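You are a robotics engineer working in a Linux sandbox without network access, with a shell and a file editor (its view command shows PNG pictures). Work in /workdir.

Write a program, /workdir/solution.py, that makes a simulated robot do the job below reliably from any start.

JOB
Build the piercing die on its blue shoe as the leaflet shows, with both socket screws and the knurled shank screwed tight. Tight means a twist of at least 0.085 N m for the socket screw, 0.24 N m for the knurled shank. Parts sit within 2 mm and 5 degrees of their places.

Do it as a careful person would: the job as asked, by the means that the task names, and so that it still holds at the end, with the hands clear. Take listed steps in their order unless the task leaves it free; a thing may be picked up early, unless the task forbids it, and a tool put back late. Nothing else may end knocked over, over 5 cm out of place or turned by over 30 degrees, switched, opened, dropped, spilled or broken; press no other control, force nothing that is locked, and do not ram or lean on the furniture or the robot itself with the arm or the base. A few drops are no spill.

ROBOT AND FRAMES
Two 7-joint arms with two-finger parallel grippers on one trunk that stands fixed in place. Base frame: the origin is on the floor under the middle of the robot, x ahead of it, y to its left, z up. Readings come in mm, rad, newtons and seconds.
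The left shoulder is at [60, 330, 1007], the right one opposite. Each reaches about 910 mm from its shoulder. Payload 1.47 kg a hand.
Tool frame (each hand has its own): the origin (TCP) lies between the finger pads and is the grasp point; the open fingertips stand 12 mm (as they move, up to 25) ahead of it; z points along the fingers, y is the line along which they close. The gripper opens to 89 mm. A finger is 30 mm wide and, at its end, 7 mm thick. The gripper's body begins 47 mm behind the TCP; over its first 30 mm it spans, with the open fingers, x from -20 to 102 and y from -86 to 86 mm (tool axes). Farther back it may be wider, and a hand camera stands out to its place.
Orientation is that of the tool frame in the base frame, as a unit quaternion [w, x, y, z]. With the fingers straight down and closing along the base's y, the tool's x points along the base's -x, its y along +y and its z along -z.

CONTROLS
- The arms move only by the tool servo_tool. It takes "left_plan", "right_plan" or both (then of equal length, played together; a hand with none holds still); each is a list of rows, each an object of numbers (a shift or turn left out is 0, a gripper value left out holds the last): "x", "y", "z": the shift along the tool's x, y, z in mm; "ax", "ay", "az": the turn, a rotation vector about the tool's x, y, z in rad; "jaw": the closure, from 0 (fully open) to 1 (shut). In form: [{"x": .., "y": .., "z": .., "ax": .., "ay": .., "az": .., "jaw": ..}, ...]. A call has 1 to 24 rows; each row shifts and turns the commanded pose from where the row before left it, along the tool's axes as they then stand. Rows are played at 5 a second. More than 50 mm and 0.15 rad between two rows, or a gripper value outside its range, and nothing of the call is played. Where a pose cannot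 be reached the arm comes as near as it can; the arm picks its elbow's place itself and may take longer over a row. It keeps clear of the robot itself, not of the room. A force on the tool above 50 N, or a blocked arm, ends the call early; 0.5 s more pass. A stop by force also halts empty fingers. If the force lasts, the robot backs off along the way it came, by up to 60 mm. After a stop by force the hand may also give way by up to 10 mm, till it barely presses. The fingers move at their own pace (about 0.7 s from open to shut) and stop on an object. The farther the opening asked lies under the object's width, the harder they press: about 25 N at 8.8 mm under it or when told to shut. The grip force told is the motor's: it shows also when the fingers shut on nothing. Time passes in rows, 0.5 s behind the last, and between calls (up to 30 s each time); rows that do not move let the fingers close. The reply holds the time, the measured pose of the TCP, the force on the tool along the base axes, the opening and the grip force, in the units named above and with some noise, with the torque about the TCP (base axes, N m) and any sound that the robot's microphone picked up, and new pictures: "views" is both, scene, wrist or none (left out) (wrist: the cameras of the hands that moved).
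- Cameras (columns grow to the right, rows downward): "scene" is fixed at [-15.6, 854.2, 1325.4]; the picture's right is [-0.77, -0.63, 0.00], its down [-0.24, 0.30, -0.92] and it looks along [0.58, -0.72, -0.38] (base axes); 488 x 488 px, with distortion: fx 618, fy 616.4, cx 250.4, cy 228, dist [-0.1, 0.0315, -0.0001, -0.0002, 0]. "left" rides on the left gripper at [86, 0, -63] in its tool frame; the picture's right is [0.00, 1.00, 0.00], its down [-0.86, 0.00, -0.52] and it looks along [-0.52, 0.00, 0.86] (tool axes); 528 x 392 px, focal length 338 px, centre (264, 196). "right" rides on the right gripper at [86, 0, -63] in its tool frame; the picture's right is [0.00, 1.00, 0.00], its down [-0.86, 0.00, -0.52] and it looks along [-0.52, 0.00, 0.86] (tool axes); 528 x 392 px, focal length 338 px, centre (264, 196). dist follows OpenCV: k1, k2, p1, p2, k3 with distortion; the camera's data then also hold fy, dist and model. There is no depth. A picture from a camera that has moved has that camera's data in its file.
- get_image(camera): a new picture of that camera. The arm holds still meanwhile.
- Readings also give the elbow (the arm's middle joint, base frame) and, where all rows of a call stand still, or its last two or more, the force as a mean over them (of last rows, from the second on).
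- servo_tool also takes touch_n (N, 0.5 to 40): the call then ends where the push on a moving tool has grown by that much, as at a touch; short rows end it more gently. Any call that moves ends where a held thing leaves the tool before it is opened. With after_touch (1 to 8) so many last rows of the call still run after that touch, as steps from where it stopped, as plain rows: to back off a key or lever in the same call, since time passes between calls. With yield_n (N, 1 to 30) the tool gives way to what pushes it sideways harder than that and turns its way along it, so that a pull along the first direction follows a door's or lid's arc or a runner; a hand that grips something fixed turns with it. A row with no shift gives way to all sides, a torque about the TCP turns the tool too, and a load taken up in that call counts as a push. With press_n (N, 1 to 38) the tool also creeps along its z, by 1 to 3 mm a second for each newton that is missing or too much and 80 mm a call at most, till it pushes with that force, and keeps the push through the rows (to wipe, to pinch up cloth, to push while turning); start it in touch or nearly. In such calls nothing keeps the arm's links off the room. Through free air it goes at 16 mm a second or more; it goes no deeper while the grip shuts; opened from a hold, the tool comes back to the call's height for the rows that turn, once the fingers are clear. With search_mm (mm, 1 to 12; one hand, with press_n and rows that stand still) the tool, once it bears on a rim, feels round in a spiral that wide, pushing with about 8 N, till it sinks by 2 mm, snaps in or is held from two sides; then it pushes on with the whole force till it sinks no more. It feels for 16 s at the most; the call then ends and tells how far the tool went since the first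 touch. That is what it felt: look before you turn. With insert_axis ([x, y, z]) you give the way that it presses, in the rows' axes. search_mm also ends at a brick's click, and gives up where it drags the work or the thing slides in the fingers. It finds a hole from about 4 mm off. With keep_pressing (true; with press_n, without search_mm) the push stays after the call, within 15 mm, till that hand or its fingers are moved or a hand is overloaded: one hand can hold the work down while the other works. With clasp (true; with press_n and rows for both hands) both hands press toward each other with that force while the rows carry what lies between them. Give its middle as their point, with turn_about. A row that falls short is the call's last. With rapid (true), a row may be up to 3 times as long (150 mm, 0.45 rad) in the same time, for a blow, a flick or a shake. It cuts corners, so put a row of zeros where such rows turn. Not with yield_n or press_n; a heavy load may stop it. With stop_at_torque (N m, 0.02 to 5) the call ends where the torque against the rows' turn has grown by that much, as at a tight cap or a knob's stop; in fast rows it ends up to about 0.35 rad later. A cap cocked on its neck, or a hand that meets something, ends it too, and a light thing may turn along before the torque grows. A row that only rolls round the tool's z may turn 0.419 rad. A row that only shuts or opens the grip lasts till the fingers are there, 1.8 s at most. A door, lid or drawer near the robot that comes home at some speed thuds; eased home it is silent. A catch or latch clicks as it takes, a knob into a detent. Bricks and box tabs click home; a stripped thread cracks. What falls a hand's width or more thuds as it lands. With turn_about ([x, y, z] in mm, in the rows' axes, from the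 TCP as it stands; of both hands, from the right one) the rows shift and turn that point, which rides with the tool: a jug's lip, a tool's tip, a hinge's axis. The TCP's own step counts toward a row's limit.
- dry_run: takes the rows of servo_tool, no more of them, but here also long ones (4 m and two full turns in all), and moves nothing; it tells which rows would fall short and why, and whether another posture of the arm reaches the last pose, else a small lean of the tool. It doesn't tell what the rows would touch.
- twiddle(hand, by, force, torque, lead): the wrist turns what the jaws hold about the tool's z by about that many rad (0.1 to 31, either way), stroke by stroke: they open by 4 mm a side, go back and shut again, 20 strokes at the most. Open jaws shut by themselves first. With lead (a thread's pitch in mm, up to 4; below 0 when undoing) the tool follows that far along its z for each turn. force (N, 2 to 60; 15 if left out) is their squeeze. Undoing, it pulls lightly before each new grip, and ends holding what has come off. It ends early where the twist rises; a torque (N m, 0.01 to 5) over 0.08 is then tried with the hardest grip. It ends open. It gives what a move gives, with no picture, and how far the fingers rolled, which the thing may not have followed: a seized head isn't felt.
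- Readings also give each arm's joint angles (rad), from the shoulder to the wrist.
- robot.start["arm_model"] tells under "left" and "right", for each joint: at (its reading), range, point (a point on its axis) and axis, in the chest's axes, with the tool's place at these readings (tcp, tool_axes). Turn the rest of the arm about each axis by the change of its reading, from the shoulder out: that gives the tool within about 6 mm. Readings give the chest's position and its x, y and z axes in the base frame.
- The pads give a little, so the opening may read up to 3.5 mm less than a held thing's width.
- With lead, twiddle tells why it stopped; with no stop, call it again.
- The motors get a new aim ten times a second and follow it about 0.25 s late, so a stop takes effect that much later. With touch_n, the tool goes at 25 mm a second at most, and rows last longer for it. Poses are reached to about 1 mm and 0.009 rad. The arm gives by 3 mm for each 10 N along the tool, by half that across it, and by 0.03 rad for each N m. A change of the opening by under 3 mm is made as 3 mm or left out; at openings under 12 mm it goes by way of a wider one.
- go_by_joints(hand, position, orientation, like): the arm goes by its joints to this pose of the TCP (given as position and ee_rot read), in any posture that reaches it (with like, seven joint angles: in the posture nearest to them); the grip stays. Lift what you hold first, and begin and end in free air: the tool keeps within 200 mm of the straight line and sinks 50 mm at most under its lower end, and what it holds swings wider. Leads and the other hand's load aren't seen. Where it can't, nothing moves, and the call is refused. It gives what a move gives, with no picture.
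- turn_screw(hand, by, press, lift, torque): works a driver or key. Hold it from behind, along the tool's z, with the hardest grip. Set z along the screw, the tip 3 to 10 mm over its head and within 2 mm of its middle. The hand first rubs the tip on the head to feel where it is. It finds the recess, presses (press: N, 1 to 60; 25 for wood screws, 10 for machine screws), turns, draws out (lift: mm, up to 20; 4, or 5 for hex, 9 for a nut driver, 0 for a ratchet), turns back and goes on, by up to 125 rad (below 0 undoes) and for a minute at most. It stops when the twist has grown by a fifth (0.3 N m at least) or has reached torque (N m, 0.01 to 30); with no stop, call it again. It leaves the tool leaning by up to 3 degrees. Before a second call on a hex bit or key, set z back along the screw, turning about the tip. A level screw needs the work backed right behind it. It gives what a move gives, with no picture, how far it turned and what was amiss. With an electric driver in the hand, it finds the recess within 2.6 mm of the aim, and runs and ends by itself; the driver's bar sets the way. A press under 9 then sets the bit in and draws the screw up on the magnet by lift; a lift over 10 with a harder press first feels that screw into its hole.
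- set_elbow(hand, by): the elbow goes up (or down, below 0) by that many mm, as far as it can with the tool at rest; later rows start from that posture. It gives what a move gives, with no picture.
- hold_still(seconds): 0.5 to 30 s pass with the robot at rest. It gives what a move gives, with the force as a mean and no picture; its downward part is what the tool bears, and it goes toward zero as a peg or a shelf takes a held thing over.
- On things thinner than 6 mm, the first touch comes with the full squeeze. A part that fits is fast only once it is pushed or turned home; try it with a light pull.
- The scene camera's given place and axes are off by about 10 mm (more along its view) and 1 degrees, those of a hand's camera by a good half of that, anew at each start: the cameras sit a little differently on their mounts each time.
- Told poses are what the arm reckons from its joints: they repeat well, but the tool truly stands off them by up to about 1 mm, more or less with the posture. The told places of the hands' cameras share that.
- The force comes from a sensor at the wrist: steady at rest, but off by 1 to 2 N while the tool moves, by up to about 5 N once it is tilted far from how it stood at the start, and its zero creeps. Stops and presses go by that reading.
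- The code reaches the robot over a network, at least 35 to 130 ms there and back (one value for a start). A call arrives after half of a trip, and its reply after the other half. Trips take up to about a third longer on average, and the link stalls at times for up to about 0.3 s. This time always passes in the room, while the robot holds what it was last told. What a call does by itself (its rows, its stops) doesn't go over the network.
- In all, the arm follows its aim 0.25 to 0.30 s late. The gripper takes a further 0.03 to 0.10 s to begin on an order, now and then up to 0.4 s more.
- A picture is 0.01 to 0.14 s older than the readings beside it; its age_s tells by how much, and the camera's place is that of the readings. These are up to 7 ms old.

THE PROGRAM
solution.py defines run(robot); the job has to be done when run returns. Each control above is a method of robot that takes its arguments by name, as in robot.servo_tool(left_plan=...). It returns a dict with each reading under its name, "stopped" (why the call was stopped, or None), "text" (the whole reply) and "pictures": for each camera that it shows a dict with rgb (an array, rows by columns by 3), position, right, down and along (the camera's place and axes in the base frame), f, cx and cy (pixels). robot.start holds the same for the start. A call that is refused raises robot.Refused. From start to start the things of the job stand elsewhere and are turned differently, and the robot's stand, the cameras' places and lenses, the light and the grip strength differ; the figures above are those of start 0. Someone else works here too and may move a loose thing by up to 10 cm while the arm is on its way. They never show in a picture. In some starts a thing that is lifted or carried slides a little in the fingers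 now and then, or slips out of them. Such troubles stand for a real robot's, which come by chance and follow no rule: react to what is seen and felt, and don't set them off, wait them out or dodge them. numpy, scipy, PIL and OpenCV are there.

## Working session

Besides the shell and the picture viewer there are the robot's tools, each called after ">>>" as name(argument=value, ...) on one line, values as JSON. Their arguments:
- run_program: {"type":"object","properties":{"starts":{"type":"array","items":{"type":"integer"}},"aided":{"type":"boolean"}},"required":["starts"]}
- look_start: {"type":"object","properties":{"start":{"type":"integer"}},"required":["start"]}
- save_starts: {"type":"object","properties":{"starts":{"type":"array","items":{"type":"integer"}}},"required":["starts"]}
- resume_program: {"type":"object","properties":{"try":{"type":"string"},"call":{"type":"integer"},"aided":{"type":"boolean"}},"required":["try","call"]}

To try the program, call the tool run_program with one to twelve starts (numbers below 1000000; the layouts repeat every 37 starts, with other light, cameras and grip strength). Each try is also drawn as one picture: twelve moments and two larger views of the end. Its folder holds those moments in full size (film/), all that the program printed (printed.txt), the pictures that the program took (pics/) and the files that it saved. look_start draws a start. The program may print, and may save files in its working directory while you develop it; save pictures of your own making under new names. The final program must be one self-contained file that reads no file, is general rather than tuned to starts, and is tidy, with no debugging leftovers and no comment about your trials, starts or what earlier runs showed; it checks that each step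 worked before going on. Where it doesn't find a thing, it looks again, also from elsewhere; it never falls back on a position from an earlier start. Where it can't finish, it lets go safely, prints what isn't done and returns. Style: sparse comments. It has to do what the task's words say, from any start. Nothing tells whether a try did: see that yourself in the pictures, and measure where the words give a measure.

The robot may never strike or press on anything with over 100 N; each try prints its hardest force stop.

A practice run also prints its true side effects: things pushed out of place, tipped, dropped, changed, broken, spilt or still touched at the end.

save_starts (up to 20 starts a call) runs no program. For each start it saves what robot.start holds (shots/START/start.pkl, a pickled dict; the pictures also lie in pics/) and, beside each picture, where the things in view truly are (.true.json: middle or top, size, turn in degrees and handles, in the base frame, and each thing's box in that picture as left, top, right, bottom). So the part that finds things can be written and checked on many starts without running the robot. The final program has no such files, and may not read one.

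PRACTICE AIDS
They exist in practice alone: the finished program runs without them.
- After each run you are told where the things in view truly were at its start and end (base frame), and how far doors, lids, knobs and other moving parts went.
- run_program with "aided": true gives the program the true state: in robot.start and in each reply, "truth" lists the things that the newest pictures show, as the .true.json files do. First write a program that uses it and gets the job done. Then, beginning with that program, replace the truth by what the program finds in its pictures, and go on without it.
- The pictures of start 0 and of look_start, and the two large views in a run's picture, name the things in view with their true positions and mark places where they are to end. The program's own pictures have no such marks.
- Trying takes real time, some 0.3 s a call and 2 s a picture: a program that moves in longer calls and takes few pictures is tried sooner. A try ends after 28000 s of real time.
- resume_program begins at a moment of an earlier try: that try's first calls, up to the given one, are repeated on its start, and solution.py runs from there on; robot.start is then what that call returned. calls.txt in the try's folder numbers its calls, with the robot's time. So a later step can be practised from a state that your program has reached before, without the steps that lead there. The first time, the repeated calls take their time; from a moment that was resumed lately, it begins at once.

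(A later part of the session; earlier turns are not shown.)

```bash
cd /workdir/dev; cp -r src src_v8; ./build.sh plain.py; cat plain.py; cat src/10_geom.py src/20_vision.py
```

```text
MODES = {}
SEED = 1
RESUME = None
"""Builds the piercing die. Lengths are in mm, angles in rad unless a name says degrees."""
import math
from collections import namedtuple
from itertools import product

import cv2
import numpy as np
from scipy.ndimage import maximum_filter1d
from scipy.spatial.transform import Rotation

UP = np.array([0.0, 0.0, 1.0])


class Trouble(Exception):
    """A step did not work out."""


def rot(vector):
    return Rotation.from_rotvec(vector).as_matrix()


def rotvec(matrix):
    return Rotation.from_matrix(matrix).as_rotvec()


def spin(degrees):
    return rot([0, 0, math.radians(degrees)])


def pointing(heading, tilt):
    """Fingers tilted from straight down toward the heading (degrees), the camera on that side."""
    return spin(heading) @ np.diag([1.0, -1.0, -1.0]) @ rot([0, math.radians(tilt), 0])


def aligned(axis, toward):
    """A frame with its z along the axis and its x as near to `toward` as can be."""
    y = unit(np.cross(axis, toward))
    return np.stack([np.cross(y, axis), y, axis], 1)


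def bearing(vector):
    return math.degrees(math.atan2(vector[1], vector[0]))


def wrap(degrees, period=360):
    return (degrees + period / 2) % period - period / 2


def unit(vector):
    return vector / (np.linalg.norm(vector, axis=-1, keepdims=True) + 1e-12)


def distance(a, b):
    return float(np.linalg.norm(np.subtract(a, b)))


def level(vector):
    return vector * np.array([1.0, 1.0, 0.0])


def circle(x, y, z, radius, step=1.2):
    a = np.linspace(0, 2 * np.pi, max(16, int(2 * np.pi * radius / step)), endpoint=False)
    return np.stack([x + radius * np.cos(a), y + radius * np.sin(a), z + 0 * a,
                     -np.sin(a), np.cos(a), 0 * a], 1)


def segment(a, b, step=3.0):
    a, b = np.array(a, float), np.array(b, float)
    t = np.linspace(0, 1, max(3, int(np.linalg.norm(b - a) / step)))[:, None]
    return np.hstack([a + (b - a) * t, np.tile(unit(b - a), (len(t), 1))])


def rectangle(length, width, z, cut, step=3.0, y=0.0):
    a, b = length / 2, width / 2
    cut = min(cut, b / 2)
    return np.vstack([segment([cut - a, y + s * b, z], [a - cut, y + s * b, z], step) for s in (-1, 1)]
                     + [segment([s * a, y + cut - b, z], [s * a, y + b - cut, z], step) for s in (-1, 1)])


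class Shape:
    """Tubes (radius, z0, z1), slabs (length, width, z0, z1 and maybe y) and rims (x, y, z, radius).

    Edges are rows of a point and its tangent; the origin is the middle of the underside.
    """

    def __init__(self, tubes=(), slabs=(), rims=()):
        self.tubes, self.slabs, self.rims = list(tubes), [(*slab, 0)[:5] for slab in slabs], list(rims)
        self.height = max([t[2] for t in self.tubes] + [s[3] for s in self.slabs])
        self.radius = max([t[0] for t in self.tubes] + [math.hypot(*s[:2]) / 2 for s in self.slabs])
        self.body = max(self.tubes, key=lambda tube: tube[2] - tube[1], default=None)
        cloud = []
        for radius, z0, z1 in self.tubes:
            cloud += [circle(0, 0, z, radius, 6)[:, :3] for z in np.linspace(z0, z1, int((z1 - z0) / 8) + 2)]
        for length, width, z0, z1, y0 in self.slabs:
            x, y = np.meshgrid(np.linspace(-length / 2, length / 2, int(length / 7) + 2),
                               np.linspace(-width / 2, width / 2, int(width / 7) + 2))
            cloud += [np.stack([x.ravel(), y0 + y.ravel(), np.full(x.size, z1)], 1),
                      *(rectangle(length, width, z, 0, 6, y0)[:, :3] for z in (z0, (z0 + z1) / 2))]
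        self.cloud = np.vstack(cloud)

    def contains(self, points, grow):
        x, y, z = np.moveaxis(points, -1, 0)
        hit = np.zeros(x.shape, bool)
        for radius, z0, z1 in self.tubes:
            hit |= (np.hypot(x, y) < max(radius + grow, 0.75 * radius)) & (z > z0 - grow) & (z < z1 + grow)
        for length, width, z0, z1, y0 in self.slabs:
            hit |= (abs(x) < length / 2 + grow) & (abs(y - y0) < width / 2 + grow) & (z > z0 - grow) & (z < z1 + grow)
        return hit

    def top_edges(self):
        edges = [circle(*rim) for rim in self.rims if rim[2] > self.height - 2]
        edges += [rectangle(s[0], s[1], s[3], 6, 1.5, s[4]) for s in self.slabs if s[3] == self.height]
        return np.vstack(edges)

    def edges(self, eye):
        edges = [circle(*rim) for rim in self.rims]
        for radius, z0, z1 in self.tubes:
            far = math.hypot(eye[0], eye[1])
            if far > 1.3 * radius and z1 - z0 > 8:
                for side in (-1, 1):
                    a = math.atan2(eye[1], eye[0]) + side * math.acos(radius / far)
                    x, y = radius * math.cos(a), radius * math.sin(a)
                    edges.append(segment([x, y, z0 + 2], [x, y, z1 - 2]))
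        for length, width, z0, z1, y0 in self.slabs:
            low = rectangle(length, width, z0, 7, 6, y0)
            outward = np.where(abs(low[:, 3:4]) > 0.5, [0, 1, 0], [1, 0, 0]) * np.sign(low[:, :3] - [0, y0, 0])
            facing = (unit(eye - low[:, :3]) * outward).sum(1) > 0.15
            edges += [rectangle(length, width, z1 - 0.5, 7, 3, y0), low[facing]]
        return np.vstack(edges)


def mirrored(z, *holes):
    return [(s * x, s * y, z, radius) for x, y, radius in holes for s in (-1, 1)]


def round_rims(*rims):
    return [(0, 0, z, radius) for radius, z in rims]


SHAPES = {
    "shoe": Shape(slabs=[(230, 100, 0, 22)],
                  rims=mirrored(21, (85, 0, 9.12), (19, 0, 5.45), (46, 12, 4.08), (46, -12, 2.87))),
    "rack": Shape(slabs=[(135, 100, 0, 22)]),
    "rest": Shape(slabs=[(40, 136, 0, 4), (40, 12, 4, 13, -62), (40, 12, 4, 13, 62)]),
    "die block": Shape(slabs=[(116, 48, 0, 15)], rims=mirrored(14.2, (19, 0, 8.2), (46, 12, 4.2), (46, -12, 3.0))),
    "stripper": Shape(slabs=[(116, 48, 0, 12)], rims=mirrored(11.2, (19, 0, 5.3), (46, 12, 4.2), (46, -12, 3.0))),
    "punch plate": Shape(slabs=[(210, 46, 0, 10)], rims=mirrored(9.5, (85, 0, 9.5), (19, 0, 7.5)) + [(0, 0, 9.5, 4.2)]),
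    "backing plate": Shape(slabs=[(210, 46, 0, 8)], rims=mirrored(7.5, (85, 0, 9.5)) + [(0, 0, 7.5, 5.0)]),
    "dowel": Shape([(4, 0, 45)], rims=round_rims((3.3, 45), (4, 44), (4, 1))),
    "pillar": Shape([(9, 0, 100)], rims=round_rims((8, 100), (9, 98.5), (9, 1))),
    "bush": Shape([(8, 0, 15)], rims=round_rims((7.2, 15), (5.1, 15), (8, 14.2), (8, 0.8))),
    "spring": Shape([(13.2, 0, 50)], rims=round_rims((13.1, 49), (10.2, 49.5))),
    "screw": Shape([(2.5, 0, 30), (5, 30, 38)], rims=round_rims((4.8, 38), (3, 38), (2.5, 0.5))),
    "punch": Shape([(5, 0, 33), (7, 33, 38)], rims=round_rims((6.9, 38), (5, 0.5))),
    "shank": Shape([(4, 0, 15), (16.5, 15, 28), (12.5, 28, 64)],
                   rims=round_rims((11.3, 64), (12.5, 62.5), (16.2, 28), (16.2, 15), (3.8, 0))),
    "key": Shape([(2.5, 0, 96)], [(58, 16, 96, 112)]),
    "tube": Shape([(6, 0, 30)], rims=round_rims((6, 30), (3.6, 30))),
}
# How the axis of a part with a head or a collar rises when it lies on its side, in degrees.
SLOPES = {"screw": 4.8, "punch": 3.5, "shank": -6.3}


class Part:
    """A thing of the job and where it is believed to be."""

    def __init__(self, kind, p, R=np.eye(3)):
        self.kind, self.shape = kind, SHAPES[kind]
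        self.p, self.R = np.array(p, float), np.array(R)
        self.score = 0.0
        self.turns = 0.0

    def at(self, *local):
        return self.p + self.R @ np.array(local, float)

    def moved(self, p=None, R=None):
        return Part(self.kind, self.p if p is None else p, self.R if R is None else R)

    def flipped(self):
        return self.moved(self.top, self.R * [1, -1, -1])

    def settled(self, floor):
        """The part as it would stand or lie on a level floor."""
        if not self.lying:
            return self.moved([*self.middle[:2], floor], spin(self.yaw))
        axis = spin(bearing(self.axis)) @ unit(np.array([1, 0, math.tan(math.radians(SLOPES.get(self.kind, 0)))]))
        part = self.moved(self.middle - axis * self.shape.height / 2, aligned(axis, -UP))
        part.p[2] += floor - part.cloud()[:, 2].min()
        return part

    @property
    def axis(self):
        return self.R[:, 2]

    @property
    def top(self):
        return self.at(0, 0, self.shape.height)

    @property
    def middle(self):
        return self.at(0, 0, self.shape.height / 2)

    @property
    def yaw(self):
        return bearing(self.R[:, 0])

    @property
    def lean(self):
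        return math.degrees(math.acos(min(1.0, max(-1.0, self.R[2, 2]))))

    @property
    def lying(self):
        return self.lean > 30 and not self.shape.slabs

    def cloud(self):
        return self.shape.cloud @ self.R.T + self.p

    def contains(self, points, grow=0.0):
        return self.shape.contains((points - self.p) @ self.R, grow)


class Relief:
    """The height of the tallest part over each spot of the bench, with the parts widened by a margin."""

    def __init__(self, parts, floor, margin=0):
        self.floor = floor
        self.grid = np.full((340, 780), floor, np.float32)
        for cloud in sorted((part.cloud() for part in parts), key=lambda cloud: cloud[:, 2].max()):
            hull = cv2.convexHull(np.stack(self.cells(cloud)[::-1], 1).astype(np.int32))
            cv2.fillConvexPoly(self.grid, hull, float(cloud[:, 2].max()))
        if margin:
            self.grid = cv2.dilate(self.grid, cv2.getStructuringElement(cv2.MORPH_ELLIPSE, (margin | 1,) * 2))
        bare = (self.grid < floor + 1).astype(np.uint8)
        outside, inside = (np.minimum(cv2.distanceTransform(mask, cv2.DIST_L2, 5), 500) for mask in (bare, 1 - bare))
        self.gaps = np.where(bare, 2 * outside - 1, 1 - 2 * inside)

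    @staticmethod
    def cells(points):
        return (np.clip(np.round((points[..., 0] - 380) / 2).astype(int), 0, 339),
                np.clip(np.round((points[..., 1] + 780) / 2).astype(int), 0, 779))

    def height(self, points):
        return self.grid[self.cells(points)]

    def room(self, points):
        """The level distance to the nearest part; below zero within one."""
        return self.gaps[self.cells(points)]


def fingertip(width):
    """How far the fingertips stand ahead of the TCP."""
    return 25 - 13.3 * (max(width, 0) / 89) ** 2.6


def hand_boxes(width):
    """Centres and half sizes of boxes round the hand, in the tool frame; fingers come first."""
    tip, half = fingertip(width), width / 2
    boxes = []
    for x, y0, y1, z0, z1 in ((15.3, half, half + 7.5, tip - 42, tip),
                              (9, half + 7, half + 14, tip - 45, tip - 8),
                              (13, max(half - 10, 0), half + 24, tip - 58, tip - 42),
                              (10, 20, max(half + 44, 54), tip - 100, tip - 56)):
        boxes += [(-x, x, y0, y1, z0, z1), (-x, x, -y1, -y0, z0, z1)]
    boxes += [(-20, 20, -51, 51, -77, -47), (-28, 28, -51, 51, -100, -77), (-37, 37, -47, 47, -150, -100),
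              (-58, -30, -19, 19, -128, -82), (72, 114, -24, 24, -106, -58), (30, 80, -8, 8, -128, -85),
              (-44, 44, -44, 44, -290, -150)]
    boxes = np.array(boxes, float)
    return (boxes[:, 1::2] + boxes[:, ::2]) / 2, (boxes[:, 1::2] - boxes[:, ::2]) / 2


CORNERS = np.array([[x, y, z] for x in (-1, 1) for y in (-1, 1) for z in (-1, 1)], float)


# ---------------------------------------------------------------- vision

# Parts are looked for in this strip of x: the floor lies before it, the leaflet with its drawings behind it.
FRONT, BACK = 470, 915
MOUNT_P = np.array([86.2, 0.0, -63.3])
MOUNT_R = rot(rotvec(np.array([[0, 1, 0], [-0.8558, 0, -0.5173], [-0.5173, 0, 0.8558]]).T))


class View:
    """A hand camera's picture. `mount` is the camera's offset and turn on its mount, shared with the arm."""

    def __init__(self, picture, tcp, width, mount):
        self.rgb = np.asarray(picture["rgb"], np.uint8)
        self.focal = picture["f"]
        self.centre = np.array([picture["cx"], picture["cy"]]) - 0.5
        axes = np.stack([picture["right"], picture["down"], picture["along"]], 1)
        self.tool_R = rot(rotvec(axes)) @ MOUNT_R.T
        self.tcp, self.width, self.mount = np.array(tcp, float), width, mount
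        self.image = cv2.GaussianBlur(16 * np.sqrt(self.rgb.astype(np.float32) + 6), (0, 0), 0.6)

    def camera(self):
        return (self.tcp + self.tool_R @ (MOUNT_P + self.mount[:3]),
                self.tool_R @ MOUNT_R @ rot(self.mount[3:]))

    def project(self, points):
        eye, axes = self.camera()
        d = (points - eye) @ axes
        return d[..., :2] / np.maximum(d[..., 2:], 1.0) * self.focal + self.centre

    def ground(self, pixels, z):
        eye, axes = self.camera()
        pixels = np.asarray(pixels, float)
        d = np.concatenate([(pixels - self.centre) / self.focal, np.ones(pixels.shape[:-1] + (1,))], -1) @ axes.T
        return eye + d * ((z - eye[2]) / np.minimum(d[..., 2:], -0.05))

    def paint(self, mask, points):
        hull = cv2.convexHull(np.round(np.clip(self.project(points), -3000, 3000)).astype(np.int32))
        cv2.fillConvexPoly(mask, hull, 1)

    def blocked(self, grow=3, parts=()):
        """Pixels on the fingers, on the given parts or at the picture's border."""
        mask = np.zeros(self.rgb.shape[:2], np.uint8)
        centres, halves = hand_boxes(self.width)
        for centre, half in zip(centres[:6], halves[:6]):
            self.paint(mask, (centre + CORNERS * half) @ self.tool_R.T + self.tcp)
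        for part in parts:
            self.paint(mask, part.cloud())
        mask[[0, -1]] = mask[:, [0, -1]] = 1
        return cv2.dilate(mask, np.ones((2 * grow + 1, 2 * grow + 1), np.uint8)) > 0

    def lookup(self, array, points):
        pixels = np.round(self.project(points)).astype(int)
        return array[np.clip(pixels[..., 1], 0, array.shape[0] - 1), np.clip(pixels[..., 0], 0, array.shape[1] - 1)]

    def sees(self, points, part=None, others=(), grow=3):
        """Which points are hidden neither by the fingers, nor by their own part, nor by the others."""
        seen = ~self.lookup(self.blocked(grow), points)
        eye = self.camera()[0]
        rays = points[:, None] + unit(eye - points)[:, None] * np.arange(1.5, 110, 2.0)[:, None]
        low, high = rays.min((0, 1)), rays.max((0, 1))
        if part is not None:
            seen &= ~part.contains(rays, -1.3).any(1)
        for other in others:
            cloud = other.cloud()
            if (cloud.max(0) > low).all() and (cloud.min(0) < high).all():
                seen &= ~other.contains(rays, -0.3 if other.shape.slabs else 1.0).any(1)
        return seen

    def edge_offsets(self, pixels, normals, reach):
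        """Offset along each normal to the strongest edge within reach, and that edge's strength."""
        t = np.arange(-reach - 1, reach + 1.01, 0.5)
        grid = pixels[:, None] + normals[:, None] * t[:, None]
        along = (normals[:, ::-1] * [1, -1])[:, None]
        profile = sum(cv2.remap(self.image, (grid + k * along).astype(np.float32), None, cv2.INTER_LINEAR,
< truncated lines 352-383 >
...stack(targets), np.concatenate(weights)

        def miss(x):
            return ((pixels_at(x) - targets) * normals).sum(1)

        r = miss(x)
        J = np.stack([(miss(x + np.eye(len(x))[i] * sigma * 1e-3) - r) / 1e-3 for i in free], 1)
        step = np.zeros(len(free))
        for scale in (0.7, 0.45, 0.3, 0.3):
            w = weights / (1 + ((r + J @ step) / (scale * reach)) ** 2) ** 2
            step = -np.linalg.solve(J.T @ (J * w[:, None]) + np.eye(len(free)), J.T @ (w * r) + x[free] / sigma[free])
        x[free] += step * sigma[free]
    return x, float(np.mean(weights * (abs(miss(x)) < 0.9)))


def visible_edges(part, view, others=(), grow=3):
    edges = part.shape.edges(part.R.T @ (view.camera()[0] - part.p))
    return edges[view.sees(edges[:, :3] @ part.R.T + part.p, part, others, grow)]


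def placed(edges, p, R):
    return np.hstack([edges[:, :3] @ R.T + p, edges[:, 3:] @ R.T])


def fit(part, views, sigma, reaches=(4, 2.5, 1.5, 1.5), others=(), axes=np.eye(3), riders=(), pivot=None):
    """A copy of the part, shifted along and turned about the axes (as far as sigma allows) to suit the views.

    Riders move with the part and add their edges; others only hide it.
    """
    group = [part, *riders]
    pivot = part.middle if pivot is None else pivot
    seen = []
    for view in views:
        edges = np.vstack([placed(visible_edges(one, view, [o for o in [*group, *others] if o is not one]),
                                  one.p - pivot, one.R) for one in group])
        if len(edges) >= 10:
            seen.append((view, edges))
    if not seen:
        return part.moved()

    def edges_at(x):
        return [placed(edges, pivot + axes @ x[:3], rot(axes @ x[3:])) for _, edges in seen]

    x, score = align(edges_at, [view for view, _ in seen], sigma, reaches)
    turn = rot(axes @ x[3:])
    result = part.moved(pivot + axes @ x[:3] + turn @ (part.p - pivot), turn @ part.R)
    result.score = score * min(1.0, sum(len(edges) for _, edges in seen) / 30)
    return result


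def finger_edges(width):
    half = width / 2
    edges = []
    for s in (-1, 1):
        edges += [segment([15, s * (half + 7.7), -6.3], [15, s * (half + 7.7), 8.7], 1),
                  segment([15, s * (half + 3), 10.7], [15, s * (half + 6), 10.7], 0.5),
                  segment([11, s * half, 11.15], [-10, s * half, 11.15], 1.4),
                  segment([-14.3, s * half, 7.15], [-14.3, s * half, -3.85], 1.1)]
    return np.vstack(edges)


def calibrate(shoe, views, mount):
    """Fits the camera's mount and the shoe's pose together, from several views with open fingers."""
    outline = rectangle(230, 100, 21.5, 10, 5)
    for rough, reaches in ((True, (25, 16, 10, 6, 4)), (False, (3, 2, 2)), (None, (6, 4, 3, 2, 2))):
        start = mount.copy()
        if rough:
            seen = [outline[view.sees(outline[:, :3] @ shoe.R.T + shoe.p, grow=22)] for view in views]
        else:
            seen = [visible_edges(shoe, view, grow=5) for view in views]
        seen = [(view, edges) for view, edges in zip(views, seen) if len(edges) > 10]
        fingers = [(view, placed(finger_edges(view.width), view.tcp, view.tool_R)) for view in views if rough is None]

        def edges_at(x):
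            mount[:] = start + x[4:]
            p, R = shoe.p + x[:3], rot([0, 0, x[3]]) @ shoe.R
            return [placed(edges, p, R) for _, edges in seen] + [edges for _, edges in fingers]

        x, score = align(edges_at, [view for view, _ in seen + fingers],
                         [20, 20, 20, 0.1, 6, 6, 6, 0.02, 0.02, 0.02], reaches)
        mount[:] = start + x[4:]
        shoe = shoe.moved(shoe.p + x[:3], rot([0, 0, x[3]]) @ shoe.R)
    shoe.score = score
    return shoe


def edge_map(views, z, low, size, cell):
    """Edge directions (doubled angles, as complex numbers) in the plane at height z."""
    x, y = np.meshgrid(low[0] + np.arange(size[0] * cell) + 0.5 - cell / 2,
                       low[1] + np.arange(size[1] * cell) + 0.5 - cell / 2, indexing="ij")
    points = np.stack([x, y, np.full(x.shape, z)], -1)
    total, count = np.zeros(x.shape + (2,), np.float32), np.zeros(x.shape, np.float32)
    for view in views:
        pixels = view.project(points).astype(np.float32)
        flat = cv2.GaussianBlur(cv2.remap(view.image, pixels, None, cv2.INTER_LINEAR), (0, 0), 0.6)
        gx, gy = np.gradient(flat, axis=(0, 1))
        tensor = np.stack([(gx * gx - gy * gy).sum(2), 2 * (gx * gy).sum(2)], -1)
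        valid = cv2.remap((~view.blocked(6)).astype(np.uint8), pixels, None, cv2.INTER_NEAREST)
        total += tensor * (valid / (np.linalg.norm(tensor, axis=2) + 30))[..., None]
        count += valid
    field = cv2.resize(total / np.maximum(count, 1)[..., None], (size[1], size[0]), interpolation=cv2.INTER_AREA)
    return field[..., 0] + 1j * field[..., 1]


def scan(kind, views, z, count=4):
    """The most likely poses of a part that stands upright with its underside at height z."""
    shape = SHAPES[kind]
    cell = 2 if shape.slabs else 1
    corners = np.vstack([view.ground([[0, 0], [528, 0], [0, 392], [528, 392]], z) for view in views])[:, :2]
    low = np.clip(corners.min(0), [FRONT, -750], [BACK, 750]) - shape.radius
    high = np.clip(corners.max(0), [FRONT, -750], [BACK, 750]) + shape.radius
    size = [cv2.getOptimalDFTSize(int(s / cell) + 1) for s in high - low]
    spectrum = np.fft.fft2(edge_map(views, z + shape.height, low, size, cell))
    best, best_yaw = np.full(size, -1.0), np.zeros(size)
    edges = shape.top_edges()
    for yaw in np.arange(-180, 0, 2.0 if shape.radius > 90 else 3.0) if shape.slabs else [0.0]:
        turned = placed(edges, 0, spin(yaw))
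        template = np.zeros(size, complex)
        index = np.round(turned[:, :2] / cell).astype(int)
        np.add.at(template, (index[:, 0], index[:, 1]), -(turned[:, 3] + 1j * turned[:, 4]) ** 2 / len(edges))
        score = np.fft.ifft2(spectrum * np.conj(np.fft.fft2(template))).real
        best_yaw[score > best] = yaw
        best = np.maximum(best, score)
    x = low[0] + cell * np.arange(size[0])
    best[(x < FRONT) | (x > BACK)] = -1
    found = []
    for _ in range(count):
        i, j = np.unravel_index(best.argmax(), size)
        part = Part(kind, [low[0] + i * cell, low[1] + j * cell, z], spin(best_yaw[i, j]))
        part.score = best[i, j]
        found.append(part)
        cv2.circle(best, (int(j), int(i)), int(min(shape.radius * 1.5, 40) / cell), -1, -1)
    return found


def strange_edges(view, known):
    """Edge directions in a picture (doubled angles, as complex numbers) that the known parts don't explain."""
    gy, gx = np.gradient(cv2.GaussianBlur(view.image, (0, 0), 0.7), axis=(0, 1))
    field = np.stack([(gx * gx - gy * gy).sum(2), 2 * (gx * gy).sum(2)], -1)
    field /= np.linalg.norm(field, axis=2, keepdims=True) + 12
    mask = view.blocked(4, [part for part in known if part.shape.tubes]).astype(np.uint8)
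    for part in known:
        if part.shape.slabs:
            edges = placed(visible_edges(part, view, [o for o in known if o is not part]), part.p, part.R)
            ends = [view.project(edges[:, :3] + reach * edges[:, 3:]) for reach in (-2.5, 2.5)]
            cv2.polylines(mask, np.round(np.stack(ends, 1)).astype(np.int32), False, 1, 5)
    return field * (1 - mask)[..., None]


def outline_match(shape, view, field, bottoms, axes):
    """How well the outlines of a round part, for many poses at once, lie on a picture's edges."""
    ends = np.stack([bottoms, bottoms + shape.height * axes])
    a, b = view.project(ends) @ np.array([1, 1j])
    rays = ends - view.camera()[0]
    scale_a, scale_b = (view.focal / np.maximum(rays @ view.camera()[1][:, 2], 20))[..., None]
    squash = abs((unit(rays[0] + rays[1]) * axes).sum(1))[:, None] + 1e-3
    a, b = a[:, None], b[:, None]
    along = (b - a + 1e-6) / abs(b - a + 1e-6)

    def match(pixels, tangents):
        found = field[np.clip(np.round(pixels.imag).astype(int), 0, field.shape[0] - 1),
                      np.clip(np.round(pixels.real).astype(int), 0, field.shape[1] - 1)]
        return -(found * np.conj(tangents * tangents)).real.mean(1)

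    t = np.linspace(0.07, 0.93, 7)
    radii = np.array([next(r for r, _, z1 in shape.tubes if z1 >= k * shape.height) for k in t])
    out = 1j * along * radii * (scale_a + (scale_b - scale_a) * t)
    sides = [match(a + (b - a) * t + s * out, along) for s in (-1, 1)]
    angle = np.array([-0.9, 0.0, 0.9])
    rim = along * (squash * np.cos(angle) + 1j * np.sin(angle))
    tangent = along * (1j * np.cos(angle) - squash * np.sin(angle))
    caps = sum(match(end + s * rim * tube[0] * scale, tangent / abs(tangent))
               for end, s, tube, scale in ((a, -1, shape.tubes[0], scale_a), (b, 1, shape.tubes[-1], scale_b))) / 2
    share = np.clip(abs(b - a)[:, 0] / (abs(b - a)[:, 0] + 3 * shape.radius * scale_a[:, 0]), 0, 0.72)
    return share * (0.3 * (sides[0] + sides[1]) + 0.4 * np.minimum(*sides)) + (1 - share) * caps


def hunt(kind, views, known, relief, low, high, count=8):
    """The most likely poses of a round part that stands, lies or leans anywhere between two corners."""
    shape, random = SHAPES[kind], np.random.default_rng(0)
    n = int(np.clip(np.prod(np.subtract(high, low)), 40000, 300000) * 1.5)
    rise = random.choice([0.0, 0.0, 0.0, 0.5, 0.5, 1.0], n)
    rise = np.where(rise == 0.5, random.uniform(0, 1, n), rise) * np.pi / 2
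    turn = random.uniform(0, 2 * np.pi, n)
    axes = np.stack([np.cos(turn) * np.cos(rise), np.sin(turn) * np.cos(rise), np.sin(rise)], 1)
    feet = np.hstack([random.uniform(low, high, (n, 2)), np.zeros((n, 1))])
    middles = feet + axes * shape.height / 2
    feet[:, 2] = relief.height(np.where(rise[:, None] == 0, middles, feet)) + shape.tubes[-1][0] * np.cos(rise)
    middles = feet + axes * shape.height / 2
    axes *= np.where(rise < 1.2, random.choice([-1, 1], n), 1)[:, None]
    edges = [strange_edges(view, known) for view in views]
    radii = [shape.tubes[i][0] for i in (0, (len(shape.tubes) - 1) // 2, -1)]
    for blur, keep, copies, spread in ((3.0, 2500, 12, 2.5), (2.2, 1200, 14, 1.6), (1.5, 600, 16, 1.0),
                                       (1.0, 400, 16, 0.6), (1.0, 400, 1, 0.0)):
        bottoms = middles - axes * shape.height / 2
        scores = np.sort([outline_match(shape, view, cv2.GaussianBlur(field, (0, 0), blur) @ np.array([1, 1j]),
                                        bottoms, axes) for view, field in zip(views, edges)], 0)[-3:].mean(0)
        scores[middles[:, 2] < relief.height(middles) - 12 * abs(axes[:, 2]) ** 4 + 1] = -1
        spine = middles + axes * shape.height * np.array([-0.5, 0, 0.5])[:, None, None]
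        underside = spine[..., 2] - np.outer(radii, np.hypot(axes[:, 0], axes[:, 1]))
        sunk, afloat = relief.floor - underside.min(0), (underside - relief.height(spine)).min(0)
        scores -= 0.02 * np.maximum(np.maximum(sunk, afloat) - 4, 0)
        order = np.argsort(-scores)[:20 * keep]
        # Only the best few in each cell go on, so that no single spot crowds out the rest.
        cell = np.round(middles[order, :2] / 12) @ [1000, 1]
        by_cell = np.argsort(cell, kind="stable")
        rank = np.arange(len(order)) - np.searchsorted(cell[by_cell], cell[by_cell])
        order = order[np.sort(by_cell[rank < 25])][:keep]
        middles, axes, scores = (np.repeat(array[order], copies, 0) for array in (middles, axes, scores))
        noise = spread * (np.arange(len(axes)) % copies > 0)[:, None]
        middles = middles + noise * (random.normal(size=axes.shape) + axes * random.normal(size=(len(axes), 1)) * 1.5)
        axes = unit(axes + noise * random.normal(size=axes.shape) * 2 / shape.height)
    found = []
    for middle, axis, score in zip(middles, axes, scores):
        if len(found) < count and all(distance(middle, f.middle) > 9 or axis @ f.axis < 0.8 for f in found):
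            found.append(Part(kind, middle - axis * shape.height / 2, aligned(axis, [0.1, 0, -1])))
            found[-1].score = score
    return found


def colour(part, views, others=()):
    """Median colour (logarithms) of a part's upper side."""
    shape = part.shape
    if shape.slabs:
        length, width, _, top, _ = shape.slabs[0]
        local = rectangle(length - 10, width - 10, top, 0)[:, :3]
    else:
        radius, heights = (shape.body[0], (0.25, 0.5, 0.75)) if part.lying else (shape.tubes[-1][0], (1,))
        local = np.vstack([circle(0, 0, shape.height * k, 0.8 * radius)[:, :3] for k in heights])
    points = local @ part.R.T + part.p
    samples = np.vstack([view.lookup(view.rgb, points)[view.sees(points, None, others)] for view in views])
    return np.log(np.median(samples, 0) + 4.0) if len(samples) > 4 else None


def bench_colour(views):
    return np.log(np.median(np.vstack([view.rgb[~view.blocked(5)][::7] for view in views]), 0) + 4.0)


# Tints relative to the bench's mat: red minus green, blue minus green, their tolerance, and the range of brightness.
TINTS = {
    "shoe": (0.0, 0.36, 0.27, -0.8, 0.8),
    "rack": (0.43, -0.26, 0.27, -0.6, 0.9),
    "rest": (0.43, -0.26, 0.27, -0.6, 0.9),
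    "stripper": (0.34, -0.5, 0.27, -0.6, 1.1),
    "die block": (0.21, 0.15, 0.27, -0.35, 1.3),
    "punch plate": (0.21, 0.15, 0.27, -0.2, 1.3),
    "backing plate": (0.18, 0.22, 0.27, -1.8, -0.15),
    "bush": (0.14, 0.16, 0.27, -2.2, -0.1),
    "spring": (-0.53, -0.32, 0.37, -1.6, 0.6),
    "punch": (0.46, -0.95, 0.6, -1.6, 1.2),
}


def tint_suits(part, views, mat):
    if part.kind not in TINTS:
        return True
    found = colour(part, views)
    if found is None:
        return False
    red, green, blue = found - mat
    want_red, want_blue, tolerance, dark, bright = TINTS[part.kind]
    return math.hypot(red - green - want_red, blue - green - want_blue) < tolerance and dark < green < bright


# An empty seat may have its part's edges, but not its colour: the least score, weights for red, green and blue,
# and the most that they add up to on the part.
SEAT_TESTS = {"bush": (0.45, (-1, 0, 1), 0.19), "screw": (0.33, (1, 1, -1), 0.22), "punch": (0.45, (-1, 0, 1), -0.8),
              "backing plate": (0.5, (0, 1, 0), -0.2), "spring": (0.38, None, None)}


def is_seated(seat, views, mat, others, margin=0.0):
    """Whether the views show a part in its seat or in a hole of its rack; it may stand proud."""
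    part = max((fit(seat.moved(seat.p + UP * proud), views, [1, 1, 1, 0, 0, 0], (4.5, 3, 2, 1.5), others)
                for proud in (0, 4.5, 7.5)), key=lambda part: part.score)
    least, weights, most = SEAT_TESTS.get(seat.kind, (0.5 if seat.shape.slabs else 0.33, None, None))
    found = colour(part, views, others)
    log("  socket", seat.kind, part.p - seat.p, round(part.score, 2), None if found is None else found - mat)
    return (part.score > least + margin and distance(part.p[:2], seat.p[:2]) < 3
            and (weights is None or found is not None and (found - mat) @ weights < most))
```

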